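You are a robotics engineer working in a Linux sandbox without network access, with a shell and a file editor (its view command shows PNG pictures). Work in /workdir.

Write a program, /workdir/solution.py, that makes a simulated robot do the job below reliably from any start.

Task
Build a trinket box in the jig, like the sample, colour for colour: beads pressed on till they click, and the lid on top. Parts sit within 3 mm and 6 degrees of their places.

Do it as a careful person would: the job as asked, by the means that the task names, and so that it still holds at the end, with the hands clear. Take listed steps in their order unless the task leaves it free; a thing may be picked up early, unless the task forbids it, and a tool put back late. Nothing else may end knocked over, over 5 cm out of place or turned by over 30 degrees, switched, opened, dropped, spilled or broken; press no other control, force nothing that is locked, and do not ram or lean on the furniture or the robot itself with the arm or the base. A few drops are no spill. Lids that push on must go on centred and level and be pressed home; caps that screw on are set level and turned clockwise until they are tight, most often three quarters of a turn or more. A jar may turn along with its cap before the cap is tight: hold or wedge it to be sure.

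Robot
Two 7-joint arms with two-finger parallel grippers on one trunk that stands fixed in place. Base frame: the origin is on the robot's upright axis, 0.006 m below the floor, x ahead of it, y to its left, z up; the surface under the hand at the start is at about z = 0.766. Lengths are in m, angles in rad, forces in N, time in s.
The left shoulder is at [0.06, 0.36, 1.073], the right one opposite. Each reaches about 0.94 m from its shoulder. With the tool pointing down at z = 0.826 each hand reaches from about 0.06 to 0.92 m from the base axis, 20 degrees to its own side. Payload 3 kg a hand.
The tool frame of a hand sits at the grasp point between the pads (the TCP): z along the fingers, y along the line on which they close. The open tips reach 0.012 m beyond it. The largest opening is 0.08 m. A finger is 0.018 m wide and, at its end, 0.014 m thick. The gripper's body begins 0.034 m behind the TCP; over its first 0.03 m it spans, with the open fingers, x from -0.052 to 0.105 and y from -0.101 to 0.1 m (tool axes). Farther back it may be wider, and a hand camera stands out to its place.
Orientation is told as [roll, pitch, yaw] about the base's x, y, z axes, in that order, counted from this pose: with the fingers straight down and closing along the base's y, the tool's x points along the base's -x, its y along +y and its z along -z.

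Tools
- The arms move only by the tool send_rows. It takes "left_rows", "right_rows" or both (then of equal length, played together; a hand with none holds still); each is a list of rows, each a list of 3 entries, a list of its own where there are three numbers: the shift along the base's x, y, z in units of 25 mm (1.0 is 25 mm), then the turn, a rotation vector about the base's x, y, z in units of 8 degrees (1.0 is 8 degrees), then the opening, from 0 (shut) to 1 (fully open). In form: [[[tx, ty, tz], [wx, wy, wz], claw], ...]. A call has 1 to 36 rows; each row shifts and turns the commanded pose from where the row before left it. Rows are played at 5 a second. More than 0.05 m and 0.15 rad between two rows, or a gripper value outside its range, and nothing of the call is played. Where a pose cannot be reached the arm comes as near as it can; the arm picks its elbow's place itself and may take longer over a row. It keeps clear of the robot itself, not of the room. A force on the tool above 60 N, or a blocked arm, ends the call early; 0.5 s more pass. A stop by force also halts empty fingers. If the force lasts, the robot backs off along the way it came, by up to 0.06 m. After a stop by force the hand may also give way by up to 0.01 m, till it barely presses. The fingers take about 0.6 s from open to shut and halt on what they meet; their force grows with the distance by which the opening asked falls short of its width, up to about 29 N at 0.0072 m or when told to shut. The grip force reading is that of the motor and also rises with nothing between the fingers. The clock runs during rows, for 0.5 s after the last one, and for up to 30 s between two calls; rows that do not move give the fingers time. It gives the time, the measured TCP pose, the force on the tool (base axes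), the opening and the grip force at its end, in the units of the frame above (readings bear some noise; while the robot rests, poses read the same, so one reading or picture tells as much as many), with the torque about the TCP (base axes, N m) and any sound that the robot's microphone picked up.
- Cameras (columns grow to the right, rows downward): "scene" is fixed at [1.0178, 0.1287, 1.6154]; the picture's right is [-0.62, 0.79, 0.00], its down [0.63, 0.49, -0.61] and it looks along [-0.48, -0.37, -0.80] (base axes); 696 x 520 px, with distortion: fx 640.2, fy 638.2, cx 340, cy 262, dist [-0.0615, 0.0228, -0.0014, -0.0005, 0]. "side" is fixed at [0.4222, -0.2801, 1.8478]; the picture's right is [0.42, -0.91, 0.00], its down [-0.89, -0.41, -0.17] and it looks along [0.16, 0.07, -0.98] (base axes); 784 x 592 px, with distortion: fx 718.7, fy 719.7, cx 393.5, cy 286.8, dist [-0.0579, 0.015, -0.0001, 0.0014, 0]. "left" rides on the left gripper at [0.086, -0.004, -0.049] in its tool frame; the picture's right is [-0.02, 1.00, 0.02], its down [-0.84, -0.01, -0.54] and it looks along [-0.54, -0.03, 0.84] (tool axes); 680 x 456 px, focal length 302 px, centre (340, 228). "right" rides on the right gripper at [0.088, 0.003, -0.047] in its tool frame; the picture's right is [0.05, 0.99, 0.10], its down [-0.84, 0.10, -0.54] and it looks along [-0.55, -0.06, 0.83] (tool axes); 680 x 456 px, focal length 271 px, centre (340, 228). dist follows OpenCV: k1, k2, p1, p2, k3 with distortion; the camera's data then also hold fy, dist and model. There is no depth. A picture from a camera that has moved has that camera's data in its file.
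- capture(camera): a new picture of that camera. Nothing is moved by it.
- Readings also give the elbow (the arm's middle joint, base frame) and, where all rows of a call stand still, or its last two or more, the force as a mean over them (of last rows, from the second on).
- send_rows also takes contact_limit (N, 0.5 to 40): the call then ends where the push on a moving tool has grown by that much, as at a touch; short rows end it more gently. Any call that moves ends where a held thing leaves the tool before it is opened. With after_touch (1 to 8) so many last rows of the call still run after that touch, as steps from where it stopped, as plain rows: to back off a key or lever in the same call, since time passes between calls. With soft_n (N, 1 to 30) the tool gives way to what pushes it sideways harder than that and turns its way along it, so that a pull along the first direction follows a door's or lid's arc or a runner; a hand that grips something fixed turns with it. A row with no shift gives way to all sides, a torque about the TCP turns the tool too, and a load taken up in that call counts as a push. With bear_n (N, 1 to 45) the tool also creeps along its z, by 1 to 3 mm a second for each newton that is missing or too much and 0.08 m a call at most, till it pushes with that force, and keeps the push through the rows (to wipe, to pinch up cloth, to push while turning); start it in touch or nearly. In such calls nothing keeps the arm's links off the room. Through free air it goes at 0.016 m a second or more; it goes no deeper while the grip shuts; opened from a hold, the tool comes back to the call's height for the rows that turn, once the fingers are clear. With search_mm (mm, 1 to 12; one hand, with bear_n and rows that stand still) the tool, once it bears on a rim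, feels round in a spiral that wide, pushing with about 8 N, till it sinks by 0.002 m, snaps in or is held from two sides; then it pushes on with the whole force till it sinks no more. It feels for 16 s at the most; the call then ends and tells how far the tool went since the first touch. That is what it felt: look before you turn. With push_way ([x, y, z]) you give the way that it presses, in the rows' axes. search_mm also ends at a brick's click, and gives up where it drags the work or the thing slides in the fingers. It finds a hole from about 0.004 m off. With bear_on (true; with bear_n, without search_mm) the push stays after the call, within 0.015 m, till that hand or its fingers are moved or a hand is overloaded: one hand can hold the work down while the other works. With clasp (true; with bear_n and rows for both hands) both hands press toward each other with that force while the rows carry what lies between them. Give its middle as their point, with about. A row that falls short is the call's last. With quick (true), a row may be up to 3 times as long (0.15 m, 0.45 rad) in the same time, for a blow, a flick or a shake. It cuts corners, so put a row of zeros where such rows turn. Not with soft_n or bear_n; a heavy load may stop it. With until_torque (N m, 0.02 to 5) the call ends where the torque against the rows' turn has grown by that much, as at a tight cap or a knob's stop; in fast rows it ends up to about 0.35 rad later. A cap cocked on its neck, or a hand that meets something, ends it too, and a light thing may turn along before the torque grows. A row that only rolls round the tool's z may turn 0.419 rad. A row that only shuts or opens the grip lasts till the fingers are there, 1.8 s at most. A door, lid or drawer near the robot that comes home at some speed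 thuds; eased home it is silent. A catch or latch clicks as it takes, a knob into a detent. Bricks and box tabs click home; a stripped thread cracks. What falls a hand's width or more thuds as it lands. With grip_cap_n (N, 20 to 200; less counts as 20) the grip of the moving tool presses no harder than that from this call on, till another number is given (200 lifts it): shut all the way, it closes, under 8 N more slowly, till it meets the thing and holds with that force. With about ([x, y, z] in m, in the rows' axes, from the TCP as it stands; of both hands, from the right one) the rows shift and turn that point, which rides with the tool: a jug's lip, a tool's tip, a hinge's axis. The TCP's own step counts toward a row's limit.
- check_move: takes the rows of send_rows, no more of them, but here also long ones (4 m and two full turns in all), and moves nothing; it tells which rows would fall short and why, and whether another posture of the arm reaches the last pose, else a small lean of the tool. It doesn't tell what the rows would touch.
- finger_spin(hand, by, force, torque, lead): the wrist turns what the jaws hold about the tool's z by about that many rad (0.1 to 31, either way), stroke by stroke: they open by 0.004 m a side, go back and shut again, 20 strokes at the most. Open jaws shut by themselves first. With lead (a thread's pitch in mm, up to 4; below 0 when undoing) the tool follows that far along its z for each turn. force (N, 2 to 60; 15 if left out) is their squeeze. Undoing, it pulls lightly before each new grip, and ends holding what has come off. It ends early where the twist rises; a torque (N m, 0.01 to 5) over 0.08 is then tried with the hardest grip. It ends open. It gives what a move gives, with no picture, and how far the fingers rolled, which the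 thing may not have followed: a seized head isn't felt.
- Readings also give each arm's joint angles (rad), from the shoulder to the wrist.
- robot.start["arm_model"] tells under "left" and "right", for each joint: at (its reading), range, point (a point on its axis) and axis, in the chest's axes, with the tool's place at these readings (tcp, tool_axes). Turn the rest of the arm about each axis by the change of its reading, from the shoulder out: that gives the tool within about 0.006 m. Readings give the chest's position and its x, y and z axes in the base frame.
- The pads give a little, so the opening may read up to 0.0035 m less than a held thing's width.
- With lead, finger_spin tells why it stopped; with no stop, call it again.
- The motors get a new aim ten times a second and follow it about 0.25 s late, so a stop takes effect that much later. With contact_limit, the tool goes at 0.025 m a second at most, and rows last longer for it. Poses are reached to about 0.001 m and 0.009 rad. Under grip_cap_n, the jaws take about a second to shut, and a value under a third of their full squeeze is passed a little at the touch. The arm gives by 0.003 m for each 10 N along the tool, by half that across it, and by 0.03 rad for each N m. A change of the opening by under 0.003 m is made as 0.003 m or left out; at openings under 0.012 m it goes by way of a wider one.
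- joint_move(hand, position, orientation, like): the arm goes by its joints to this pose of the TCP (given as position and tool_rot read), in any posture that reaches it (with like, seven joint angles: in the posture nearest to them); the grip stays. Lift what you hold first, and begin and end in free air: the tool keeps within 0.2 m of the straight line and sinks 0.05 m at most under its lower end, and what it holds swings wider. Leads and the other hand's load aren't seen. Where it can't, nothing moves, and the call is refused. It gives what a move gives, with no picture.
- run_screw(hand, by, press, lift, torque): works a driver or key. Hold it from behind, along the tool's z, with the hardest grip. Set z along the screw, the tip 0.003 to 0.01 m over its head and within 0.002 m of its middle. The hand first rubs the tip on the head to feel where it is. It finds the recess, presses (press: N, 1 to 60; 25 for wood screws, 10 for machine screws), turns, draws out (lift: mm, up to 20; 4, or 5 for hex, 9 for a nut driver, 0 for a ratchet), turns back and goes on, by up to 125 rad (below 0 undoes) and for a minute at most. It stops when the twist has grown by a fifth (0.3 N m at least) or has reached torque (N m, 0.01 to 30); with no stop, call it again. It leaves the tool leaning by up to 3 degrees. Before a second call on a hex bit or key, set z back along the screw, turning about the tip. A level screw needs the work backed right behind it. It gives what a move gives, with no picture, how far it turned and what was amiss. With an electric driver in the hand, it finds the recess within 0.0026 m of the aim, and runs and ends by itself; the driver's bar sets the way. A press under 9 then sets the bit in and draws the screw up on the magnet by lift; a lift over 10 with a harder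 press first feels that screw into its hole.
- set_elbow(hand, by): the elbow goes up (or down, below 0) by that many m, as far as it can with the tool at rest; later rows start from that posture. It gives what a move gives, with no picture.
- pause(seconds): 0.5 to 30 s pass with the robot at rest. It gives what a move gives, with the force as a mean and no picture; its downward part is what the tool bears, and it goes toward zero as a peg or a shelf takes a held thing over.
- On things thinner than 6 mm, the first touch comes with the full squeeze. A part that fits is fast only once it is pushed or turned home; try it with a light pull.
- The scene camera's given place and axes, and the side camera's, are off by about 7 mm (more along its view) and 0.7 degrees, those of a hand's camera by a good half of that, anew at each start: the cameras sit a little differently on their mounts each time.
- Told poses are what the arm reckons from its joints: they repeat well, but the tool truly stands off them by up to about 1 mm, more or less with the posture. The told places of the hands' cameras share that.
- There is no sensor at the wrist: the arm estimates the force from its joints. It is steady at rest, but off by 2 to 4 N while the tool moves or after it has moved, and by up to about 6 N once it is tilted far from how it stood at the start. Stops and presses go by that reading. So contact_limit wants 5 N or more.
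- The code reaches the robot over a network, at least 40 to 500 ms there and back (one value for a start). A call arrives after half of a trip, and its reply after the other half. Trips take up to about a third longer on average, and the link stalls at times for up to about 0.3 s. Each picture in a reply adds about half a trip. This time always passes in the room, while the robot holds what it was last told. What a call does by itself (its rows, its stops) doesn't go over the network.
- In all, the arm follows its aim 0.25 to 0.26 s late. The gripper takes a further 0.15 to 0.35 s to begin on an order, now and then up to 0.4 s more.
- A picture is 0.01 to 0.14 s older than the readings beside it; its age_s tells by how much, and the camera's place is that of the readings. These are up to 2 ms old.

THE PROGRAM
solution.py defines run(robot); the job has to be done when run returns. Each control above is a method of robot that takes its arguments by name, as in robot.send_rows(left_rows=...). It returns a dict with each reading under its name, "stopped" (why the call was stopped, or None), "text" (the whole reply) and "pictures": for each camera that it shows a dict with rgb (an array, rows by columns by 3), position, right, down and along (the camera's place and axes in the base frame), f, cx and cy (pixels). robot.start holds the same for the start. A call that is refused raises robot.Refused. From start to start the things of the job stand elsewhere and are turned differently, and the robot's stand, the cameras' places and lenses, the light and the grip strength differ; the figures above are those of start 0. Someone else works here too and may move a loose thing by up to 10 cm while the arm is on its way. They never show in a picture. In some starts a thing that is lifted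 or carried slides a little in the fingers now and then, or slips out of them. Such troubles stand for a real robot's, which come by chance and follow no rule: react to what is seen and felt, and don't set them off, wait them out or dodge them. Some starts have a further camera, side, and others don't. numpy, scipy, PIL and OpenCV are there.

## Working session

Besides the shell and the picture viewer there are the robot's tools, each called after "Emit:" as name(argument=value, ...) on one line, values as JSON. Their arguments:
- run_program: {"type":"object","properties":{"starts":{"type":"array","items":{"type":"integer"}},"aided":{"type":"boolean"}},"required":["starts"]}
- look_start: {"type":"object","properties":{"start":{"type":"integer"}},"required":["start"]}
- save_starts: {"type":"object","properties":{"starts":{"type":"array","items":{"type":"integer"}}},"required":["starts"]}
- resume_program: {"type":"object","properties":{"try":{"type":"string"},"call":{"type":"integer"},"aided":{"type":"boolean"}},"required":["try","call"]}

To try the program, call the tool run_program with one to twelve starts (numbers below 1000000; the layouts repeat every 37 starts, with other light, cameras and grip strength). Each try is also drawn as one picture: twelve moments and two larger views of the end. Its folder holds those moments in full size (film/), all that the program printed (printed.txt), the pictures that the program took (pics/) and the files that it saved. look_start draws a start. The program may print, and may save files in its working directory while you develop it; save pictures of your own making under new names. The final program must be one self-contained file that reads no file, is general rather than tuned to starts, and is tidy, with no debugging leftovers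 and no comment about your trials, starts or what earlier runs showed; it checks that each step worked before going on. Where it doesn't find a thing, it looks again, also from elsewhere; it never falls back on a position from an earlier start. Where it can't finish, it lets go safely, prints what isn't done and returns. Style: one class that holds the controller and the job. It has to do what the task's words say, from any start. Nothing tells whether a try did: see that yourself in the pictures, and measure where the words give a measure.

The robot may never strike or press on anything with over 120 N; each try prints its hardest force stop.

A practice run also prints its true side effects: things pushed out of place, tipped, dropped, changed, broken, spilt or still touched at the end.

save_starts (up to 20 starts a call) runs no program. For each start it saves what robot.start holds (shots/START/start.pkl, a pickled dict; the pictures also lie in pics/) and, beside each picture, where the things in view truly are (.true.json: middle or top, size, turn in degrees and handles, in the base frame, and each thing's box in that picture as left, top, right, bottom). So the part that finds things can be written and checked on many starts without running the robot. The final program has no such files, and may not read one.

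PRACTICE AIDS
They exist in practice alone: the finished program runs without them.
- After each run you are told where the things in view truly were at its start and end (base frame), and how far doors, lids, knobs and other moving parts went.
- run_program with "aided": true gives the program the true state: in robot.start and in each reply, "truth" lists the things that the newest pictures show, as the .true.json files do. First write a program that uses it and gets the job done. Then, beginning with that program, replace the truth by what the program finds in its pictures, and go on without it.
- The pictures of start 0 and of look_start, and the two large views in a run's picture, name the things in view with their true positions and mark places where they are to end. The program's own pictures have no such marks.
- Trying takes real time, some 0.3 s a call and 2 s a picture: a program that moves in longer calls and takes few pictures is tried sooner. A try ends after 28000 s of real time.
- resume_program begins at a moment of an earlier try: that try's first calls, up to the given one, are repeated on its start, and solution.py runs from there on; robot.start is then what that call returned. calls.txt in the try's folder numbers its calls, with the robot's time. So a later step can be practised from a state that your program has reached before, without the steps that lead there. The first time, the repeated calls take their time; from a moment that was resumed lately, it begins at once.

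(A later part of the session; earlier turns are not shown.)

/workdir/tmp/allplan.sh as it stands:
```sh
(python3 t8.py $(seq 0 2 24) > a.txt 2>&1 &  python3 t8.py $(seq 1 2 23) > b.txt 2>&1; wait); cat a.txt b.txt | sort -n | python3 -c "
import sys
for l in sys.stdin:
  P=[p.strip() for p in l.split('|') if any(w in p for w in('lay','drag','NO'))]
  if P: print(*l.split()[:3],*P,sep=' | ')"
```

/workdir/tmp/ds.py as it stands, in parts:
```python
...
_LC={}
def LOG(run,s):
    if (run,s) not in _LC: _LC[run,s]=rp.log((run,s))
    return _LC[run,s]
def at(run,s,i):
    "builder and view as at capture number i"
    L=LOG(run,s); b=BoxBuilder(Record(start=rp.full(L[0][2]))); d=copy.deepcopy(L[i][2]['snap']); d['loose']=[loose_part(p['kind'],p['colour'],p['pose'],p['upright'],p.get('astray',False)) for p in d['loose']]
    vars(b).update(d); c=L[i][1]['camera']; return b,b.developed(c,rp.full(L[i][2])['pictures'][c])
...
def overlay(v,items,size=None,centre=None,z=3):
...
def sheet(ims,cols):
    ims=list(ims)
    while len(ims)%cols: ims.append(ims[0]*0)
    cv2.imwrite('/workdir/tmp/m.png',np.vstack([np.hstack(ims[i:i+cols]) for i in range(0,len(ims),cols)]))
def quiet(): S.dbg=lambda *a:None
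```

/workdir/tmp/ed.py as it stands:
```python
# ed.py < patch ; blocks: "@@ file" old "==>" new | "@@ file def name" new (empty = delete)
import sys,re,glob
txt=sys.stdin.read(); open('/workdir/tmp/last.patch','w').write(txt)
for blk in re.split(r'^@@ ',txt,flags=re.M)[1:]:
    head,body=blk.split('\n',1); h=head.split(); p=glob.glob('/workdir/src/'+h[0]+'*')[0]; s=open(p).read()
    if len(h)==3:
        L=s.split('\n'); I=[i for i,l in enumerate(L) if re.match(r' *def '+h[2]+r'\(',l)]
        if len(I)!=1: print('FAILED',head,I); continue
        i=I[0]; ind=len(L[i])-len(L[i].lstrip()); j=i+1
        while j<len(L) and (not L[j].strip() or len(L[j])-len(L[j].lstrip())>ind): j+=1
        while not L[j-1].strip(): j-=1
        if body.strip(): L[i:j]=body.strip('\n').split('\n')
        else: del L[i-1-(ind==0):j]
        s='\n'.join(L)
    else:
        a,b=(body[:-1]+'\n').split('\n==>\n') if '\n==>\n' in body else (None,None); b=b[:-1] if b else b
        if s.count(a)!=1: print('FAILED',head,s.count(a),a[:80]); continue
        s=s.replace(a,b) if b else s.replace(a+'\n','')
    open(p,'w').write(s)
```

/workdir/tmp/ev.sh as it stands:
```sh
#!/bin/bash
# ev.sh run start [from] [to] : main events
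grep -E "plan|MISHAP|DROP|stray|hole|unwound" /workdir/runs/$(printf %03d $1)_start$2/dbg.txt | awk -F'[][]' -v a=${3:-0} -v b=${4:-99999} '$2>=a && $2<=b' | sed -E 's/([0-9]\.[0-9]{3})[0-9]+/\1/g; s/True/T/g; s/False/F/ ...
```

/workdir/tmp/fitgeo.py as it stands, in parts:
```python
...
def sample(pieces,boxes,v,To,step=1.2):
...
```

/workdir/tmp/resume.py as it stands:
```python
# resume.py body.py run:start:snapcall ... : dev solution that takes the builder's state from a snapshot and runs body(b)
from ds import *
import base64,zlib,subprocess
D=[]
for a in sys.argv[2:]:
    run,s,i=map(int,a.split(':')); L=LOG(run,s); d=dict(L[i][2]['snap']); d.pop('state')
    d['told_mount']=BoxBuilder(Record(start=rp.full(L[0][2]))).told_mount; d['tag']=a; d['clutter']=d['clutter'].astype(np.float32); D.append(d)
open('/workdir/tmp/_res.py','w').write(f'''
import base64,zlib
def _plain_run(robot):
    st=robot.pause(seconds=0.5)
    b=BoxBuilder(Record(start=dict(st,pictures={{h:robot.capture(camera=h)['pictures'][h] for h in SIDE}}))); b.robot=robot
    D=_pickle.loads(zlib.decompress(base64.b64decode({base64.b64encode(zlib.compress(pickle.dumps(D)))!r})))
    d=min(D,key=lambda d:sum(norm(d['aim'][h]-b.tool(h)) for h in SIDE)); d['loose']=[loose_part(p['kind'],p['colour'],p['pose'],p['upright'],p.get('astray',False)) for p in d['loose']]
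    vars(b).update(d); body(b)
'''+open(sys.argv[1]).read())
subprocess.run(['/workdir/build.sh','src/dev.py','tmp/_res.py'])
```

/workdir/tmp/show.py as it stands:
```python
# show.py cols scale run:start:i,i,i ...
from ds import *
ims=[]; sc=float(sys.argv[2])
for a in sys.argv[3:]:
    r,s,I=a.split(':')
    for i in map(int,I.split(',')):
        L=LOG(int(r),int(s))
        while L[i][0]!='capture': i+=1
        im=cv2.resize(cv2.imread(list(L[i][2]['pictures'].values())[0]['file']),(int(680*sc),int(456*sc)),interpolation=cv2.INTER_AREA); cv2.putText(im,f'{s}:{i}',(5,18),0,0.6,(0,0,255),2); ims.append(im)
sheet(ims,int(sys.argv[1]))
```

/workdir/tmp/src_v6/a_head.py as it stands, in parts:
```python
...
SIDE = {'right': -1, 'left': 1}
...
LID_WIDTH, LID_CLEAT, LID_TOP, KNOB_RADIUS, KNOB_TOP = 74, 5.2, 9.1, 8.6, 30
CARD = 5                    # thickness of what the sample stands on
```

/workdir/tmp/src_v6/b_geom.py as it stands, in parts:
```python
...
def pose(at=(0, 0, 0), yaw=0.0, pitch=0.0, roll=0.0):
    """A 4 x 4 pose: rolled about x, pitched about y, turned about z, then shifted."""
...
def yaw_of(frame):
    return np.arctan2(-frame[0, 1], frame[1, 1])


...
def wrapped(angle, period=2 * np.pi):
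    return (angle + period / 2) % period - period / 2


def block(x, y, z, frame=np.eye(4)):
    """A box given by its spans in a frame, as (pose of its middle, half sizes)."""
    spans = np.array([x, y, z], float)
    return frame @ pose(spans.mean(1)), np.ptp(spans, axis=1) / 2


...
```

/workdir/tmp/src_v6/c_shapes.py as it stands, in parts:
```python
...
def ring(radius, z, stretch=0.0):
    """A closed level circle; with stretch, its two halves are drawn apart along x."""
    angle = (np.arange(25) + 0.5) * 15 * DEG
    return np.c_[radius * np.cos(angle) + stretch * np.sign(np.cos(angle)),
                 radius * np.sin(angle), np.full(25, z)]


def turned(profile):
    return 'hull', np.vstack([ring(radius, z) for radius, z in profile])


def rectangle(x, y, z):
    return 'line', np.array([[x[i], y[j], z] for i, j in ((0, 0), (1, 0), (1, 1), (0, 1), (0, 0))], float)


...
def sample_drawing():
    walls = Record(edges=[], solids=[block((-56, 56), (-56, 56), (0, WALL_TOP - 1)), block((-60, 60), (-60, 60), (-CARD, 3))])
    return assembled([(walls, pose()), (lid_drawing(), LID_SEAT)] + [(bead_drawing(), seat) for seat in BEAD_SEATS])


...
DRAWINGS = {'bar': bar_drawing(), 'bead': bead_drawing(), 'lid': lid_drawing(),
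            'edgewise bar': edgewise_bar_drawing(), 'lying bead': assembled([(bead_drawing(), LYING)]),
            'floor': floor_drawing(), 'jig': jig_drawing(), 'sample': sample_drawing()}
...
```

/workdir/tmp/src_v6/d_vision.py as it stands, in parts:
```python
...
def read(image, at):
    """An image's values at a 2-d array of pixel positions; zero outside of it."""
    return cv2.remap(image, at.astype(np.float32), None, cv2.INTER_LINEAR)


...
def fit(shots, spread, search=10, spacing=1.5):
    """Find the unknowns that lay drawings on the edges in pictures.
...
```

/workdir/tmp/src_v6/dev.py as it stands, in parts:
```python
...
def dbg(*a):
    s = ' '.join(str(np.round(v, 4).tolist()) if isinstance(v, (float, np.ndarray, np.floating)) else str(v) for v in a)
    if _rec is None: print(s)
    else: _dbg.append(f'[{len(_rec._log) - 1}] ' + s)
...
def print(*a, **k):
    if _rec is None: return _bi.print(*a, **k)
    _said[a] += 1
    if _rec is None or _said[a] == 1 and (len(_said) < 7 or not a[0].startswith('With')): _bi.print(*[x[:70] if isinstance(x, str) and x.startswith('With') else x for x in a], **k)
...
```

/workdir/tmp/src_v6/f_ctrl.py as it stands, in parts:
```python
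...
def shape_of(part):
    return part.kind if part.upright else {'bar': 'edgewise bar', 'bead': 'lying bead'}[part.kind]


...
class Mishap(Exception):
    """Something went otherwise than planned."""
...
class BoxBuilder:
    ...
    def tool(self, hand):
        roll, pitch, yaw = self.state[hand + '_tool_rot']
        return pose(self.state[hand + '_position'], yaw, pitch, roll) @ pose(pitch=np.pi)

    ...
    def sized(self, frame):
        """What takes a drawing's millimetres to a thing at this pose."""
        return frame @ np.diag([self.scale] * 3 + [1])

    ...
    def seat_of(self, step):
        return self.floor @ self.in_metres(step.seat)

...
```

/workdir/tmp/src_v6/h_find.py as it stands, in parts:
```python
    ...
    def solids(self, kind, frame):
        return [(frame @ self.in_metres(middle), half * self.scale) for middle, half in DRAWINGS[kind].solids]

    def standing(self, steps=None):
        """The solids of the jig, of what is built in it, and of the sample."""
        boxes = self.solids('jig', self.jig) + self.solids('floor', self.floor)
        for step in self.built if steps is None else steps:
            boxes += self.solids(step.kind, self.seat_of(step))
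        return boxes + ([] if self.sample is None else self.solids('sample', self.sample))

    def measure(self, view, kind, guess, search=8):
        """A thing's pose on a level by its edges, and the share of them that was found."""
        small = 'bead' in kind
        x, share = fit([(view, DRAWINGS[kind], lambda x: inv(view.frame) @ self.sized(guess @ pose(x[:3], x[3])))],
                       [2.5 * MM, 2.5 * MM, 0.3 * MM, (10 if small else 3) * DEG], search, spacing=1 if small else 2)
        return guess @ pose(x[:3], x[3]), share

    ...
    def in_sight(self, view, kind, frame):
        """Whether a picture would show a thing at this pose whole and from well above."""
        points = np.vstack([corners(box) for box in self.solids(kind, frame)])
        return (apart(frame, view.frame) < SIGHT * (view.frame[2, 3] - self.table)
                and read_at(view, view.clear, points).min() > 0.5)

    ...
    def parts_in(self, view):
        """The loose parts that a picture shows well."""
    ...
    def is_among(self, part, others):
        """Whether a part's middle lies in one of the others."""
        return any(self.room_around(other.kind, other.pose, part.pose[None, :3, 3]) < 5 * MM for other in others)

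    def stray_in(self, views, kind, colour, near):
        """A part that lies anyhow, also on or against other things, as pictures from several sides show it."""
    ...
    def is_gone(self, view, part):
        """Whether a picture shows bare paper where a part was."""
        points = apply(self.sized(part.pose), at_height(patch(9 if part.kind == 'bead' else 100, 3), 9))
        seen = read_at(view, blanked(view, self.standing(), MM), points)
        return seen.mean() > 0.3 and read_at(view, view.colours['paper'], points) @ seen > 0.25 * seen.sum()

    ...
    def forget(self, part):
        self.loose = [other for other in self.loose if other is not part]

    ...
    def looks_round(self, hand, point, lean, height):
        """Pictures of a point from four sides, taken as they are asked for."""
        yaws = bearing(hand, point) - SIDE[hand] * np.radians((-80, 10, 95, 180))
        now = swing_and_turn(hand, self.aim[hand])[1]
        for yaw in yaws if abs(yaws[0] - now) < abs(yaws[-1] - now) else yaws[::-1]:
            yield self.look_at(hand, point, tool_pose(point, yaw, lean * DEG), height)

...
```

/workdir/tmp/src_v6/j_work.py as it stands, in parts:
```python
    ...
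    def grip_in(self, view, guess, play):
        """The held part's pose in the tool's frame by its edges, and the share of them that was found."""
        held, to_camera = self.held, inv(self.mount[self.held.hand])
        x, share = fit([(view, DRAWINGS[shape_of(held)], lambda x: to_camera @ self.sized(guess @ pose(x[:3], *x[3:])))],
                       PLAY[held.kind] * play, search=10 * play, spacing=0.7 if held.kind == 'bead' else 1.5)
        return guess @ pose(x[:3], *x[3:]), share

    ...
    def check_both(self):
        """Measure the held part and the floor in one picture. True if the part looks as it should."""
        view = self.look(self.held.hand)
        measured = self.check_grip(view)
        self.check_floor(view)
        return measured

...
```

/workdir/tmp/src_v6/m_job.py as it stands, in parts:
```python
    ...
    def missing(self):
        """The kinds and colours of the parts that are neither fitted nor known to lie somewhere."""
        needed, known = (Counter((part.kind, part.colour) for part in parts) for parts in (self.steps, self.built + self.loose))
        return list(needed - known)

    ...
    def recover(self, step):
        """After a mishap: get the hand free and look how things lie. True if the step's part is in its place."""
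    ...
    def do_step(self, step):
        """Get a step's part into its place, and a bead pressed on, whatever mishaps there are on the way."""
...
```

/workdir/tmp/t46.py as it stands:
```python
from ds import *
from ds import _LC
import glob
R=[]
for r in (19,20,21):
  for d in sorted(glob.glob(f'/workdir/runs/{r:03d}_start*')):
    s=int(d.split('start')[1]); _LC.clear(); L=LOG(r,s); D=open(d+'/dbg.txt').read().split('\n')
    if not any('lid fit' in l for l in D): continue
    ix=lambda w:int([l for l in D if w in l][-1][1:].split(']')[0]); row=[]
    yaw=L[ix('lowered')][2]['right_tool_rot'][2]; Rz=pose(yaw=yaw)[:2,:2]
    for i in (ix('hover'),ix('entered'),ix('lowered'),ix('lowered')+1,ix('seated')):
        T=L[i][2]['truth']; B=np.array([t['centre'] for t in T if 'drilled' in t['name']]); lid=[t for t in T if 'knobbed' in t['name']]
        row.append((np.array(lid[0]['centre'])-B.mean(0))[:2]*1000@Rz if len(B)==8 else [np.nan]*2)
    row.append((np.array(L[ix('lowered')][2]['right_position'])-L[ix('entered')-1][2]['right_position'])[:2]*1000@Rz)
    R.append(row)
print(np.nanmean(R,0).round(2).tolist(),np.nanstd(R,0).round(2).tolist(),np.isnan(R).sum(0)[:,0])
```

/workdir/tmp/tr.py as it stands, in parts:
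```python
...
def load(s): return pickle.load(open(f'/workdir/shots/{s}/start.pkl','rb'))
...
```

View /workdir/tmp/m.png

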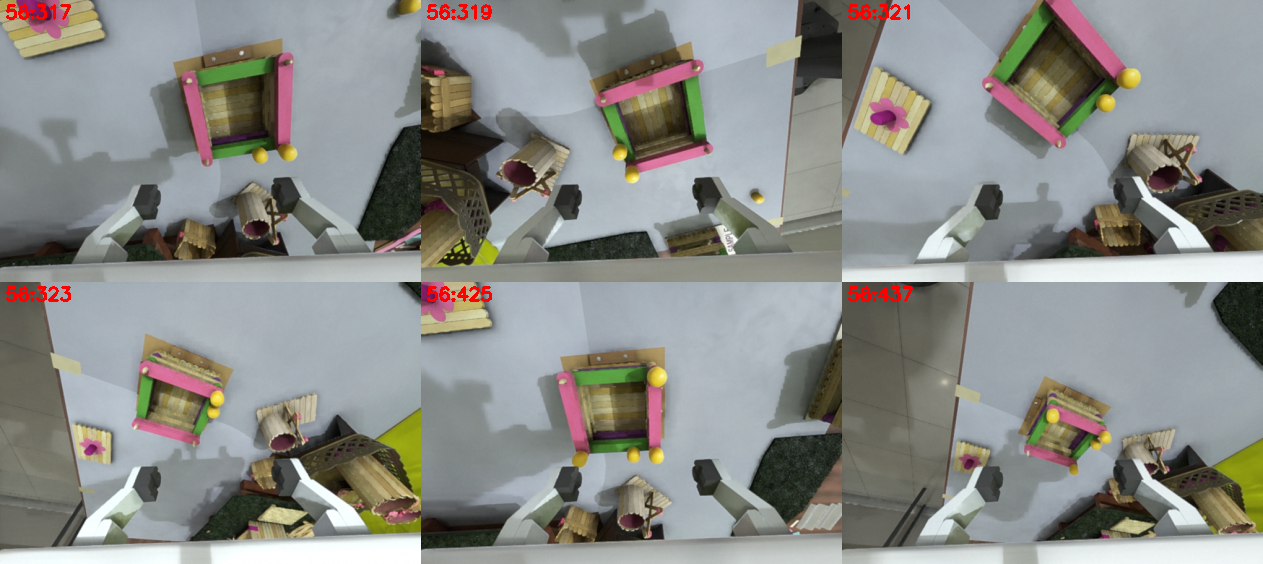

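```bash
cd /workdir && python3 tmp/ed.py <<'E'
@@ m_ def search_around
    def search_around(self, hand, point):
        """Look at a place from one side after another until every part is seen twice over; failing that, seek strays."""
        views = []
        for view in self.looks_round(hand, np.r_[point[:2], self.table], 0, 0.2):
            views.append(view)
            known = self.loose
            if all(self.is_among(part, known) for part in self.notice(view)) and not self.missing():
                return
        self.loose = [part for part in self.loose if not any(self.rules_out(view, part) for view in views)]
        for kind, colour in self.missing():
            self.loose += filter(None, [self.stray_in(views, kind, colour, pose(point))])
@@ h_ def notice
    def rules_out(self, view, part):
        return self.in_sight(view, part.kind, part.pose) and self.is_gone(view, part)

    def notice(self, view):
        """Bring the list of loose parts up to date with a picture; gives those that it shows."""
        found = self.parts_in(view)
        self.loose = found + [part for part in self.loose if not (self.is_among(part, found) or self.rules_out(view, part))]
        return found
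E
./build.sh src/dev.py; cd tmp; sed -i 's/^    R.append(row)/    if np.abs(row).max()<6: R.append(row)/' t46.py; python3 t46.py; cat > body.py <<'E'
def body(b):
    b.had_mishap=True; step=b.steps[len(b.built)]
    b.recover(step); print(b.do_step(step))
E
python3 resume.py body.py 21:56:317
```

```text
[[0.5, -0.11], [0.68, -0.09], [0.63, -0.38], [0.59, -0.32], [0.63, -0.31], [-0.02, -0.38]] [[0.72, 0.43], [0.68, 0.51], [0.71, 0.65], [0.75, 0.5], [0.7, 0.49], [0.4, 0.28]] [0 0 0 0 0 0]
```

Emit:
resume_program(try="021_start56", call=317, aided=true)

```text
start 56: the program ran to its end; ended at 792 s after 53 calls; force stops 0; side effects: none; picture: runs/022_start56/film.png
truly, at the start (base frame, m): purple drilled bar middle [0.787, -0.444, 0.761], turned -14.0 degrees; purple drilled bar middle [0.646, -0.532, 0.761], turned 127.0 degrees; plain drilled bar middle [0.784, -0.572, 0.761], turned -72.0 degrees; plain drilled bar middle [0.8, -0.33, 0.761], turned 13.0 degrees; green drilled bar middle [0.766, -0.069, 0.761], turned 7.0 degrees; green drilled bar middle [0.829, -0.016, 0.761], turned 177.0 degrees; pink drilled bar middle [0.659, -0.257, 0.761], turned 53.0 degrees; pink drilled bar middle [0.801, 0.028, 0.761], turned 13.0 degrees; knobbed stick lid middle [0.632, -0.399, 0.77], turned -93.0 degrees; corner bead middle [0.659, 0.019, 0.763], turned -37.0 degrees; corner bead middle [0.681, -0.054, 0.763], turned -77.0 degrees; corner bead middle [0.694, -0.12, 0.763], turned 125.0 degrees; corner bead middle [0.726, 0.0, 0.763], turned 31.0 degrees; dowelled stick floor middle [0.789, -0.212, 0.792], turned -93.0 degrees
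truly, at the end (base frame, m): purple drilled bar middle [0.837, -0.216, 0.779], turned -94.0 degrees; purple drilled bar middle [0.743, -0.208, 0.779], turned 86.0 degrees; plain drilled bar middle [0.793, -0.165, 0.79], turned 176.0 degrees; plain drilled bar middle [0.786, -0.259, 0.79], turned -4.0 degrees; green drilled bar middle [0.837, -0.215, 0.802], turned 86.0 degrees; green drilled bar middle [0.743, -0.208, 0.802], turned 86.0 degrees; pink drilled bar middle [0.786, -0.259, 0.814], turned -4.0 degrees; pink drilled bar middle [0.793, -0.165, 0.814], turned -4.0 degrees; knobbed stick lid middle [0.632, -0.399, 0.77], turned -93.0 degrees; corner bead middle [0.659, 0.019, 0.763], turned -37.0 degrees; corner bead middle [0.845, -0.197, 0.816], turned -64.0 degrees; corner bead middle [0.84, -0.168, 0.829], turned -98.0 degrees; corner bead middle [0.833, -0.262, 0.829], turned 4.0 degrees; dowelled stick floor middle [0.789, -0.212, 0.792], turned -94.0 degrees; pen stand with a star middle [0.996, -0.195, 0.796], turned -143.0 degrees; square stick pot middle [1.046, -0.349, 0.779], turned -137.0 degrees
True
real 101 cpu 9
```

```bash
cd /workdir/tmp; ./ev.sh 22 56; python3 - <<'E'
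from ds import *
L=LOG(22,56)
for j in range(30):
    if 'snap' in L[j][2]: print(j,[(p['pose'][:3,3].round(3).tolist(),p['upright'],p['astray']) for p in L[j][2]['snap']['loose'] if p['pose'][0,3]>0.8])
E
```

```text
[24] hole 0.072 0.958 [-0.904,-0.402,0.139]
[24] plan 9 bead fit right (0,2,0,0) 0.0 [0.726,-0.000] T F F
6 []
8 []
10 []
12 []
14 [([0.868, -0.217, 0.755], False, False)]
16 [([0.868, -0.217, 0.755], False, False)]
18 [([0.868, -0.217, 0.755], False, False)]
20 [([0.868, -0.217, 0.755], False, False)]
22 [([0.868, -0.217, 0.755], False, False)]
24 [([0.868, -0.217, 0.755], False, False)]
27 [([0.868, -0.217, 0.755], False, False)]
```

```bash
cd /workdir && python3 tmp/ed.py <<'E'
@@ m_ def search_around
    def search_around(self, hand, point):
        """Look at a place from one side after another until no part is missing; failing that, seek strays there.

        A bead on the walls can look like one on the table behind them, so it is in doubt until it is seen twice.
        """
        views, sure, seen = [], list(self.loose), []
        for view in self.looks_round(hand, np.r_[point[:2], self.table], 0, 0.2):
            views.append(view)
            found = self.notice(view)
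            sure += [part for part in found if part.kind != 'bead' or self.is_among(part, seen)]
            seen += found
            in_doubt = [part for part in self.loose if not self.is_among(part, sure)]
            if not (in_doubt or self.missing()):
                return
        for bead in in_doubt:
            self.forget(bead)
        for kind, colour in self.missing():
            self.loose += filter(None, [self.stray_in(views, kind, colour, pose(point))])
        if ('bead', None) in self.missing():
            self.loose += in_doubt
@@ h_ def rules_out
@@ h_ def notice
    def notice(self, view):
        """Bring the list of loose parts up to date with a picture; gives those that it shows."""
        found = self.parts_in(view)
        self.loose = found + [part for part in self.loose if not self.is_among(part, found)
                              and not (self.in_sight(view, part.kind, part.pose) and self.is_gone(view, part))]
        return found
E
grep -n "rules_out" src/*.py; ./build.sh src/dev.py; cd tmp; python3 resume.py body.py 21:56:317
```

```text
(no output)
```

Emit:
resume_program(try="021_start56", call=317, aided=true)

```text
start 56: the program ran to its end; ended at 829 s after 69 calls; force stops 0; side effects: none; picture: runs/023_start56/film.png
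truly, at the start (base frame, m): purple drilled bar middle [0.787, -0.444, 0.761], turned -14.0 degrees; purple drilled bar middle [0.646, -0.532, 0.761], turned 127.0 degrees; plain drilled bar middle [0.784, -0.572, 0.761], turned -72.0 degrees; plain drilled bar middle [0.8, -0.33, 0.761], turned 13.0 degrees; green drilled bar middle [0.766, -0.069, 0.761], turned 7.0 degrees; green drilled bar middle [0.829, -0.016, 0.761], turned 177.0 degrees; pink drilled bar middle [0.659, -0.257, 0.761], turned 53.0 degrees; pink drilled bar middle [0.801, 0.028, 0.761], turned 13.0 degrees; knobbed stick lid middle [0.632, -0.399, 0.77], turned -93.0 degrees; corner bead middle [0.659, 0.019, 0.763], turned -37.0 degrees; corner bead middle [0.681, -0.054, 0.763], turned -77.0 degrees; corner bead middle [0.694, -0.12, 0.763], turned 125.0 degrees; corner bead middle [0.726, 0.0, 0.763], turned 31.0 degrees; dowelled stick floor middle [0.789, -0.212, 0.792], turned -93.0 degrees
truly, at the end (base frame, m): purple drilled bar middle [0.837, -0.215, 0.779], turned -94.0 degrees; purple drilled bar middle [0.743, -0.208, 0.779], turned 86.0 degrees; plain drilled bar middle [0.793, -0.164, 0.79], turned 176.0 degrees; plain drilled bar middle [0.787, -0.258, 0.79], turned -4.0 degrees; green drilled bar middle [0.837, -0.214, 0.802], turned 86.0 degrees; green drilled bar middle [0.743, -0.208, 0.802], turned 86.0 degrees; pink drilled bar middle [0.787, -0.258, 0.814], turned -4.0 degrees; pink drilled bar middle [0.793, -0.164, 0.814], turned -3.0 degrees; knobbed stick lid middle [0.632, -0.399, 0.77], turned -93.0 degrees; corner bead middle [0.659, 0.019, 0.763], turned -37.0 degrees; corner bead middle [0.834, -0.261, 0.829], turned -6.0 degrees; corner bead middle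 [0.84, -0.167, 0.829], turned -97.0 degrees; corner bead middle [0.726, 0.0, 0.763], turned 31.0 degrees; dowelled stick floor middle [0.79, -0.211, 0.792], turned -94.0 degrees; pen stand with a star middle [0.996, -0.195, 0.796], turned -143.0 degrees; square stick pot middle [1.046, -0.349, 0.779], turned -137.0 degrees
True
real 147 cpu 15
```

```bash
cd /workdir/tmp; ./ev.sh 23 56
```

```text
[18] stray bead None 0.777 [0.844,-0.197,0.817] 32.388 0.0
[18] plan 9 bead lay right (8,2,0,0) 25.6 [0.844,-0.197] T T F
[40] hole 0.036 0.956 [0.984,-0.103,-0.139]
[40] plan 9 bead fit right (0,2,0,0) 0.0 [0.690,-0.085] T F F
```

```bash
cd /workdir/tmp; cat > t47.py <<'E'
from ds import *
from ds import _LC
import glob,os
quiet()
if not os.path.exists('lids.pkl'):
 R=[]
 for r in (19,20,21):
  for d in sorted(glob.glob(f'/workdir/runs/{r:03d}_start*')):
    s=int(d.split('start')[1]); _LC.clear(); L=LOG(r,s); D=open(d+'/dbg.txt').read().split('\n')
    if not any('lid fit' in l for l in D): continue
    ix=lambda w:int([l for l in D if w in l][-1][1:].split(']')[0])
    for i in (ix('hover'),ix('entered')):
        T=L[i][2]['truth']; B=np.array([t['centre'] for t in T if 'drilled' in t['name']]); lid=[t for t in T if 'knobbed' in t['name']][0]
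        off=np.array(lid['centre'])-B.mean(0)
        if norm(off[:2])<0.006: b,v=at(r,s,i); b.robot=None; v.colours=v.rgb=None; R.append((b,v,off,np.array(lid['size'])/b.scale))
 pickle.dump(R,open('lids.pkl','wb'))
R=pickle.load(open('lids.pkl','rb')); print(np.mean([r[3] for r in R],0))
def drawing(zs,st,solid=56):
    half = LID_WIDTH / 2; edges=[]
    for z in zs:
        edges += [('line', np.array([[-52, y, z], [52, y, z]])) for y in (-half, half)]
        tip = np.roll(ring(4.7, z, st)[:24], 5, axis=0)[:10]
        edges += [('line', tip * (end, 1, 1) + (0, (stick - 3.5) * 9.14, 0)) for stick in range(8) for end in (-1, 1)]
    edges += [turned([(8.3, LID_TOP), (8.8, 26), (7.3, KNOB_TOP)])]
    return Record(edges=edges, solids=[block((-solid, solid), (-half, half), (0, LID_TOP)),block((-6, 6), (-6, 6), (0, KNOB_TOP - 1))])
for a in (([9.1],52.2),([9.1],52.7),([8],52.2),([9.1,5.5],52.2,54)):
    DRAWINGS['lid']=drawing(*a); E=[]
    for b,v,off,_ in R:
        P,sh=b.grip_in(v,b.held.pose,1); e=(off-((v.tool@P)-b.floor)[:3,3])[:2]*1000@pose(yaw=yaw_of(v.tool))[:2,:2]; E.append((*e,sh,*(off[:2]*1000@pose(yaw=yaw_of(v.tool))[:2,:2]-e)))
    print(a,np.mean(E,0).round(2),np.std(E,0).round(2))
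E
python3 t47.py
```

```text
[114.27  73.66  30.03]
([9.1], 52.2) [ 0.58 -0.03  0.8   0.01 -0.07] [0.62 0.44 0.05 0.49 0.46]
([9.1], 52.7) [ 0.25 -0.    0.8   0.34 -0.1 ] [0.62 0.44 0.04 0.52 0.47]
([8], 52.2) [ 0.46 -0.11  0.83  0.13  0.01] [0.46 0.43 0.06 0.46 0.41]
([9.1, 5.5], 52.2, 54) [ 0.17 -0.06  0.77  0.43 -0.04] [0.39 0.42 0.05 0.52 0.42]
```

```bash
cd /workdir/tmp; python3 - <<'E'
s=open('t47.py').read()
s=s.replace("(([9.1],52.2),([9.1],52.7),([8],52.2),([9.1,5.5],52.2,54))","(([9.1],52.2),([9.1,5.5],52.4,54),([9.1,6.5],52.4,54),([9.1,7.2],52.4,54),([8.5,6],52.4,54),([7.5],52.5))")
s=s.replace("def drawing","""V=[]
for r,s in [(20,s) for s in (37,42,43,46,47,48,49,50,51,52,53,54)]:
    _LC.clear(); D=open(f'/workdir/runs/{r:03d}_start{s}/dbg.txt').read().split('\\n'); ix=lambda w:int([l for l in D if w in l][-1][1:].split(']')[0])
    b,v=at(r,s,ix('lid fit')); V.append((b,v,[p for p in b.loose if p.kind=='lid'][0].pose)); b,v=at(r,s,ix('seated')); v.in_front += [(inv(v.frame) @ f, h) for f, h in b.standing()]; V.append((b,v,b.seat_of(b.steps[-1])))
def drawing""")
s+="    Sx=np.array([b.measure(v,'lid',P)[1] for b,v,P in V]).reshape(-1,2); print('   ',Sx.min(0).round(2),Sx.mean(0).round(2),np.min(E,0)[2].round(2))\n"
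open('t48.py','w').write(s)
E
python3 t48.py
```

```text
[114.27  73.66  30.03]
([9.1], 52.2) [ 0.58 -0.03  0.8   0.01 -0.07] [0.62 0.44 0.05 0.49 0.46]
    [0.87 0.86] [0.9  0.91] 0.69
([9.1, 5.5], 52.4, 54) [ 0.02 -0.04  0.78  0.57 -0.06] [0.39 0.42 0.05 0.51 0.42]
    [0.72 0.7 ] [0.8  0.79] 0.67
([9.1, 6.5], 52.4, 54) [ 0.23 -0.05  0.77  0.36 -0.05] [0.41 0.41 0.06 0.5  0.42]
    [0.82 0.72] [0.87 0.8 ] 0.64
([9.1, 7.2], 52.4, 54) [ 0.31 -0.04  0.72  0.28 -0.06] [0.46 0.41 0.07 0.49 0.42]
    [0.86 0.81] [0.91 0.86] 0.55
([8.5, 6], 52.4, 54) [ 0.23 -0.08  0.74  0.36 -0.02] [0.43 0.42 0.06 0.5  0.43]
    [0.77 0.73] [0.84 0.8 ] 0.62
([7.5], 52.5) [ 0.21 -0.06  0.84  0.38 -0.04] [0.48 0.43 0.05 0.47 0.42]
    [0.75 0.69] [0.81 0.81] 0.68
```

```bash
cd /workdir && python3 tmp/ed.py <<'E'
@@ c_ def lid_drawing
def lid_drawing(held=False):
    """The lid; in the hand, the lower edges of its sticks show too."""
    half, end = LID_WIDTH / 2, 54 if held else 56
    edges = [turned([(8.3, LID_TOP), (8.8, 26), (7.3, KNOB_TOP)])]
    for z in (LID_TOP, 5.5) if held else (LID_TOP,):
        tip = np.roll(ring(4.7, z, 52.3)[:24], 5, axis=0)[:10]
        edges += [('line', np.array([[-52, y, z], [52, y, z]])) for y in (-half, half)]
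        edges += [('line', tip * (side, 1, 1) + (0, (stick - 3.5) * 9.14, 0)) for stick in range(8) for side in (-1, 1)]
    return Record(edges=edges, solids=[block((-end, end), (-half, half), (0, LID_TOP)),
                                       block((-6, 6), (-6, 6), (0, KNOB_TOP - 1))])
@@ c_
'lid': lid_drawing(),
==>
'lid': lid_drawing(), 'held lid': lid_drawing(held=True),
@@ j_
        x, share = fit([(view, DRAWINGS[shape_of(held)], lambda
==>
        drawing = DRAWINGS['held lid' if held.kind == 'lid' else shape_of(held)]
        x, share = fit([(view, drawing, lambda
E
./build.sh src/dev.py; sed -n '/^def lid_drawing/,/^def floor/p' src/c_shapes.py | tail -5
cd runs; python3 - <<'E'
import glob,re,collections,numpy as np
S=collections.defaultdict(list)
for f in glob.glob('019_*/dbg.txt')+glob.glob('02[01]_*/dbg.txt'):
    kind=''
    for l in open(f):
        w=l.split()
        if len(w)<3: continue
        if w[1]=='plan': kind=[k for k in('bar','bead','lid') if k in w][0]
        if w[1] in('calib',): S['calib'].append((float(w[3]),f[:11],w[0]))
        if w[1] in('sample','floor'): S[w[1]].append((float(w[2]),f[:11],w[0]))
        if w[1]=='seated': S['seated '+kind].append((float(w[2]),f[:11],w[0]))
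        if w[1]=='in': S['in '+kind].append((float(w[3]),f[:11],w[0]))
for k,v in S.items():
    v=[x for x in v if not(k.startswith('seated') and x[1].startswith('021'))]
    v.sort(); print(k,len(v),np.percentile([x[0] for x in v],[1,10,50]).round(2),[(round(a,2),b[1:3]+':'+b[9:],c) for a,b,c in v[:3]])
E
```

```text
    return Record(edges=edges, solids=[block((-end, end), (-half, half), (0, LID_TOP)),
                                       block((-6, 6), (-6, 6), (0, KNOB_TOP - 1))])


def floor_drawing():
calib 72 [0.75 0.8  0.85] [(0.73, '21:57', '[13]'), (0.76, '20:50', '[38]'), (0.76, '20:43', '[38]')]
sample 72 [0.85 0.92 0.95] [(0.82, '21:57', '[21]'), (0.87, '21:57', '[23]'), (0.91, '20:49', '[23]')]
in bar 1132 [0.76 0.85 0.89] [(0.7, '21:76', '[90]'), (0.73, '21:74', '[157]'), (0.73, '21:76', '[93]')]
floor 1289 [0.34 0.6  0.73] [(0.25, '20:43', '[386]'), (0.26, '20:50', '[396]'), (0.29, '20:51', '[412]')]
seated bar 168 [0.71 0.77 0.86] [(0.7, '19:43', '[67]'), (0.7, '20:50', '[109]'), (0.71, '20:43', '[187]')]
in bead 510 [0.43 0.73 0.84] [(0.22, '21:78', '[343]'), (0.42, '21:74', '[366]'), (0.42, '21:74', '[389]')]
seated bead 74 [0.5  0.65 0.81] [(0.46, '20:50', '[362]'), (0.52, '20:48', '[329]'), (0.61, '19:41', '[378]')]
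in lid 129 [0.66 0.73 0.8 ] [(0.63, '21:56', '[476]'), (0.65, '20:43', '[372]'), (0.69, '21:74', '[658]')]
seated lid 18 [0.86 0.87 0.92] [(0.86, '20:50', '[396]'), (0.86, '20:51', '[412]'), (0.88, '20:43', '[386]')]
```

```bash
cd /workdir/runs; python3 - <<'E'
import glob,re,collections,numpy as np
S=collections.defaultdict(list)
for f in glob.glob('01[1479]_*/dbg.txt')+glob.glob('02[01]_*/dbg.txt'):
    kind='';mis=False;n=0
    for l in open(f):
        w=l.split()
        if len(w)<3: continue
        if w[1]=='plan': kind=[k for k in('purple','plain','green','pink','bead','lid','plan') if k in w][0]; mis=False; n=0; fit='fit' in w
        if w[1]=='MISHAP': mis=True
        if w[1]=='seated': S[('after mishap ' if mis else 'seated ')+kind].append((float(w[2]),f.split('/')[0],w[0]))
        if w[1]=='in':
            n+=1
            if n==2 and fit: S['first '+kind].append((float(w[3]),f.split('/')[0],w[0]))
for k,v in sorted(S.items()):
    v.sort(reverse=k[0]=='a'); print(k,len(v),np.percentile([x[0] for x in v],[10,50,90]).round(2),*[f'{a:.2f}@{b[1:3]}:{b[9:]}{c}' for a,b,c in v[:3]])
E
```

```text
after mishap bead 98 [0.31 0.4  0.49] 0.97@17:20[284] 0.95@21:61[381] 0.86@17:16[326]
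after mishap green 11 [0.33 0.59 0.88] 0.94@14:0[313] 0.88@21:60[223] 0.83@17:21[221]
after mishap lid 24 [0.36 0.49 0.92] 0.93@14:7[376] 0.92@21:57[557] 0.92@17:9[861]
after mishap pink 24 [0.31 0.62 0.85] 0.91@17:6[242] 0.87@14:7[181] 0.86@17:6[222]
after mishap plain 18 [0.45 0.66 0.95] 0.96@17:21[203] 0.96@17:16[136] 0.95@14:0[258]
after mishap purple 27 [0.41 0.51 0.93] 0.95@21:57[82] 0.94@21:57[62] 0.94@17:16[60]
first bead 211 [0.75 0.84 0.91] 0.63@21:77[309] 0.65@17:9[265] 0.67@21:56[415]
first green 100 [0.84 0.88 0.91] 0.75@21:61[182] 0.75@21:74[197] 0.80@17:9[172]
first lid 43 [0.74 0.79 0.84] 0.66@17:9[852] 0.71@20:43[374] 0.72@21:74[656]
first pink 94 [0.87 0.91 0.95] 0.71@14:0[348] 0.84@20:42[229] 0.84@20:51[214]
first plain 117 [0.84 0.88 0.93] 0.74@21:74[155] 0.76@21:74[122] 0.80@17:9[151]
first purple 116 [0.84 0.88 0.91] 0.26@14:18[96] 0.36@14:4[73] 0.77@20:48[101]
seated bead 205 [0.65 0.8  0.95] 0.46@20:50[362] 0.52@20:48[329] 0.55@21:76[474]
seated green 115 [0.77 0.87 0.94] 0.18@14:11[225] 0.25@14:11[227] 0.29@14:11[223]
seated lid 45 [0.89 0.92 0.95] 0.86@20:50[396] 0.86@20:51[412] 0.88@20:43[386]
seated pink 101 [0.76 0.84 0.94] 0.68@21:57[304] 0.72@21:74[244] 0.72@21:77[258]
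seated plain 117 [0.75 0.84 0.95] 0.70@20:50[109] 0.70@21:61[115] 0.72@11:9[142]
seated purple 135 [0.79 0.9  0.95] 0.42@14:4[103] 0.46@14:4[107] 0.52@14:4[176]
```

```bash
cd /workdir/runs; grep -A3 -E "^\[362\] seated" 020_start50/dbg.txt | grep seated; grep -A3 -E "^\[329\] seated" 020_start48/dbg.txt | grep seated; grep -A3 -E "^\[474\] seated" 021_start76/dbg.txt| grep seated; cd ../tmp; python3 show.py 3 0.62 20:50:362 20:48:329 21:77:309
```

```text
[362] seated 0.46 [-0.2, 0.3, 1.5] 1.4
[364] seated 0.81 [-0.1, 0.8, 1.5] 0.7
[329] seated 0.52 [0.3, 0.5, 1.5] 1.1
[331] seated 0.88 [0.4, 0.1, 1.5] -1.4
[474] seated 0.55 [0.3, 0.7, 1.5] -1.4
```

View /workdir/tmp/m.png

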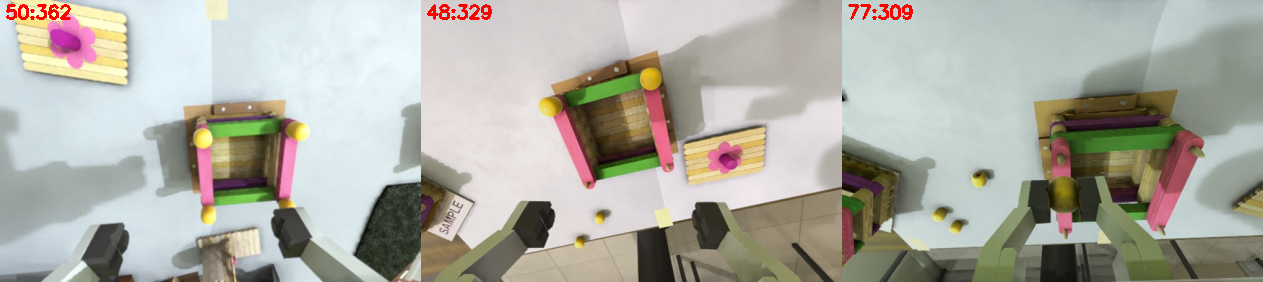

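```bash
cd /workdir && python3 tmp/ed.py <<'E'
@@ j_
        if not self.check_both():
            raise Mishap(f'the {step.kind} sits badly in the fingers')
==>
        if not self.check_both() and step.kind == 'bar':
            raise Mishap('the bar sits badly in the fingers')
E
./build.sh src/dev.py; cd tmp; cat > t49.py <<'E'
from ds import *
from ds import _LC
import glob
for r in map(int,sys.argv[1:]):
  F=[]
  for d in sorted(glob.glob(f'/workdir/runs/{r:03d}_start*')):
    s=int(d.split('start')[1]); _LC.clear(); L=LOG(r,s); first={}; worst={}
    for i,c in enumerate(L):
        N=Counter(t['name'] for t in c[2].get('truth') or [])
        for t in c[2].get('truth') or []:
            if any(w in t['name'] for w in('drilled','bead','knobbed','chip','pot')) or N[t['name']]>1: continue
            p=np.array(t['centre']); e=norm(p-first.setdefault(t['name'],p))
            if e>0.0035 and t['name'] not in worst: worst[t['name']]=(i,round(e*1000))
    if worst: print(r,s,worst)
    P={int(l[1:].split(']')[0]) for l in open(d+'/dbg.txt') if ' press ' in l}
    f=[(max(norm(c[2][h+'_ft_force']) for h in SIDE),i) for i,c in enumerate(L) if 'left_ft_force' in c[2]]
    F.append((s,round(max(x for x,i in f if i in P)) if P else 0,*map(round,max((x,i) for x,i in f if i not in P))))
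  print(r,' '.join(f'{s}:{a}/{b}@{i}' for s,a,b,i in F))
E
python3 t49.py 19 20 21
```

```text
19 37:0/3@8 38:14/7@326 39:38/7@107 40:44/7@139 41:22/8@279 42:0/4@47 43:0/6@148 44:42/7@266 45:23/8@339 46:0/4@76 47:0/7@103 48:0/8@52
20 49 {'sample trinket box': (131, 4)}
20 37:18/10@118 42:42/12@74 43:21/15@163 46:11/15@188 47:22/7@125 48:15/9@325 49:17/8@247 50:21/11@118 51:29/6@132 52:39/7@381 53:30/10@204 54:12/8@381
21 55:6/12@75 56:20/5@119 57:24/9@118 58:23/6@249 59:12/6@421 60:12/10@205 61:26/8@111 74:25/8@142 75:30/9@401 76:12/5@394 77:34/9@358 78:18/7@400
```

```bash
cd /workdir/tmp; ./ev.sh 20 49 100 140; python3 - <<'E'
from ds import *
L=LOG(20,49); last=None
for i,c in enumerate(L):
    for t in c[2].get('truth') or []:
        if 'sample' in t['name'] and (t['centre'],t['yaw'])!=last: last=(t['centre'],t['yaw']); print(i,last,c[2].get('left_position'),c[2].get('left_ft_force'),c[2].get('right_position'),c[2].get('right_ft_force'))
E
cat near.py
```

```text
[111] plan 3 plain bar drag left F 14.2 [0.743,-0.057] T F F
[126] plan 3 plain bar fit right (10,2,19,0) 1.7 [0.686,-0.046] T F F
0 ([0.75, 0.029, 0.813], -99.0) [0.6754, 0.1508, 1.0206] [0.0, 0.0, 0.0] [0.48, -0.3224, 1.0976] [0.0, 0.0, 0.0]
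131 ([0.747, 0.026, 0.813], -97.0) [0.3796, 0.419, 1.0371] [2.1, -0.1, -0.8] [0.6688, -0.0421, 0.7823] [0.0, -1.2, 4.2]
# near.py run start snap call : clearance of each hand block at that call
from ds import *
quiet()
for a in sys.argv[1:]:
    run,s,i,j=map(int,a.split(':')); b,v=at(run,s,i); n,k,o=LOG(run,s)[j]; h='right' if 'right_rows' in k else 'left'; b.state=o; T=b.tool(h)
    part=min(b.loose,key=lambda p:apart(p.pose,T)); P=b.obstacles(T,part); loc=apply(inv(T),P); print(a,'F',o[h+'_ft_force'],'Tq',o[h+'_torque'],'tcp h',round((T[2,3]-b.table)*1000,1),'yaw',round(yaw_of(T)/DEG),'q',o[h+'_joint angles'])
    for nm,bl in zip('pad elb root pad elb root body1 body2 box cam brk flange'.split(),finger_blocks(o[h+'_finger_gap'])+HAND_BLOCKS):
        d=np.sqrt((np.maximum(abs(loc-bl[0][:3,3])-bl[1],0)**2).sum(1))
        if d.min()<0.008: print('  ',nm,round(d.min()*1000,1),'tool',(loc[d.argmin()]*1000).round(),'jig',(apply(inv(b.jig),P[d.argmin()])*1000).round())
    print('  ',o['stopped'][:250])
```

```bash
cd /workdir/tmp; sed -i "s/o\['stopped'\]\[:250\]/str(o['stopped'])[:250]/" near.py; python3 near.py 20:49:129:130 20:49:129:131; grep -E "^\[13[0-3]\]" ../runs/020_start49/dbg.txt; python3 show.py 3 0.62 20:49:126,129,133
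```

```text
20:49:129:130 F [-2.6, -2.1, 5.3] Tq [0.25, -0.16, -0.03] tcp h 17.5 yaw 168 q [0.475, 0.782, 0.014, 1.733, -0.253, 0.501, -2.234]
   pad 5.5 tool [-12.  33.   2.] jig [-119.  232.   13.]
   cam 7.2 tool [ 72. -29. -48.] jig [-39. 286.  78.]
   None
20:49:129:131 F [0.0, -1.2, 4.2] Tq [0.42, 0.0, -0.1] tcp h 17.8 yaw 168 q [0.473, 0.782, 0.017, 1.731, -0.251, 0.506, -2.238]
   cam 6.9 tool [ 72. -29. -48.] jig [-39. 286.  78.]
   None
[131] gap 0.0127 tool err [1.0307, 0.1872, 2.2956]
[133] in hand 0.93 [0.1, -0.26, -0.14] [0.05, -0.43, 0.27]
```

View /workdir/tmp/m.png

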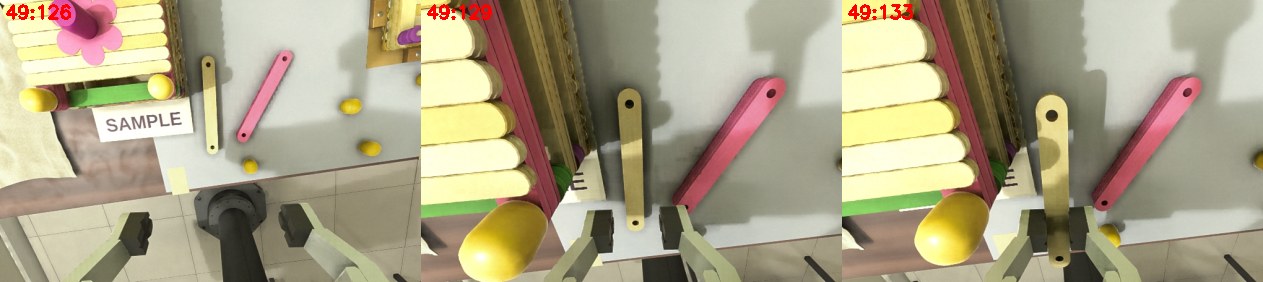

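```bash
cd /workdir && python3 tmp/ed.py <<'E'
@@ c_
'sample': sample_drawing()}
==>
'sample': sample_drawing(),
            'label': Record(edges=[], solids=[block((-99, -60), (-54, 54), (-CARD, -0.5))])}
@@ i_
        boxes = self.standing(steps) + [box for part in self.loose if part is not but for box in self.solids(part.kind, part.pose)]
==>
        boxes = self.standing(steps) + self.solids('label', pose(self.sample[:3, 3], wrapped(yaw_of(self.sample), np.pi)))
        boxes += [box for part in self.loose if part is not but for box in self.solids(part.kind, part.pose)]
E
./build.sh src/dev.py; cd tmp; python3 - <<'E'
from ds import *
quiet(); ims=[]
for r,s,i in ((20,49,126),(21,58,23),(21,77,23)):
    b,v=at(r,s,i); ims.append(overlay(v,[(Record(edges=[rectangle((-99,-60),(-54,54),-0.5)],solids=[]),b.sized(pose(b.sample[:3,3],wrapped(yaw_of(b.sample),np.pi))))],300))
sheet(ims,3)
E
sh allplan.sh | cut -c1-150 | grep -E "NO|c[2-9][0-9]|^(0|5|6|12|17|18) "
```

```text
0 | 9s | 1s | 3:drag c11 l[-114, 12]
5 | 9s | 3s | 1:drag c15 l[-47, 18]
6 | 6s | 2s | 5:drag c11 l[8, 24]
11 | 6s | 1s | early lay | 0:drag c27 r[-3, 25] | 1:lay l30 c12 | 5:lay r-15 c8 | 7:drag c10 r[-15, -20]
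12 | 5s | 0s | 3:drag c15 l[-78, 17]
17 | 10s | 1s | 2:lay r-15 c9 | 3:drag c13 l[-114, -12] | 5:lay l0 c7 | 7:drag c10 r[-22, -12]
18 | 14s | 5s | 1:drag c11 l[-80, -1] | 3:lay r0 c13Traceback (most recent call last):
  File "<stdin>", line 4, in <module>
  File "/workdir/tmp/ds.py", line 30, in overlay
    c=(np.vstack(A).mean(0) if centre is None else np.array(centre))*z; im=cv2.getRectSubPix(im,(int(size[0]*z),int(size[1]*z)),tuple(map(float,c)))
                                                                                                     ~~~~^^^
TypeError: 'int' object is not subscriptable
```

View /workdir/tmp/m.png

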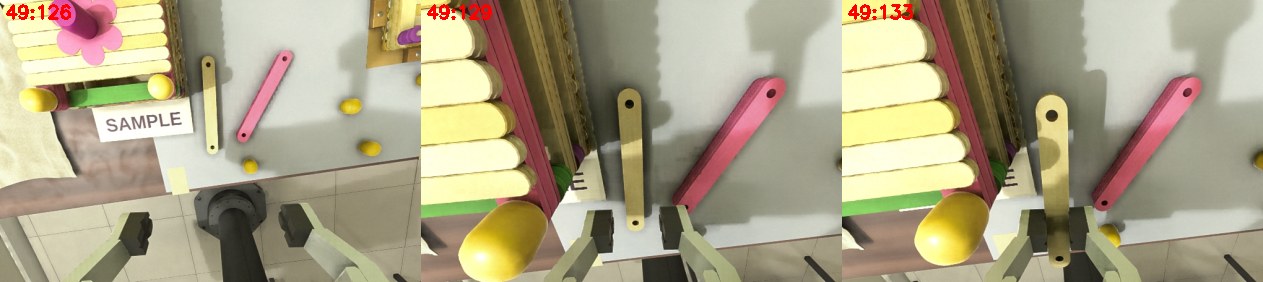

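```bash
cd /workdir/tmp; python3 - <<'E'
from ds import *
quiet(); ims=[]
for r,s,i in ((20,49,126),(21,58,21),(21,77,21)):
    b,v=at(r,s,i); ims.append(overlay(v,[(Record(edges=[rectangle((-99,-60),(-54,54),-0.5)],solids=[]),b.sized(pose(b.sample[:3,3],wrapped(yaw_of(b.sample),np.pi))))],(260,140)))
sheet([cv2.resize(i,(390,210)) for i in ims],3)
E
```

```text
Traceback (most recent call last):
  File "<stdin>", line 4, in <module>
  File "/workdir/tmp/ds.py", line 20, in at
    L=LOG(run,s); b=BoxBuilder(Record(start=rp.full(L[0][2]))); d=copy.deepcopy(L[i][2]['snap']); d['loose']=[loose_part(p['kind'],p['colour'],p['pose'],p['upright'],p.get('astray',False)) for p in d['loose']]
                                                                                ~~~~~~~^^^^^^^^
KeyError: 'snap'
```

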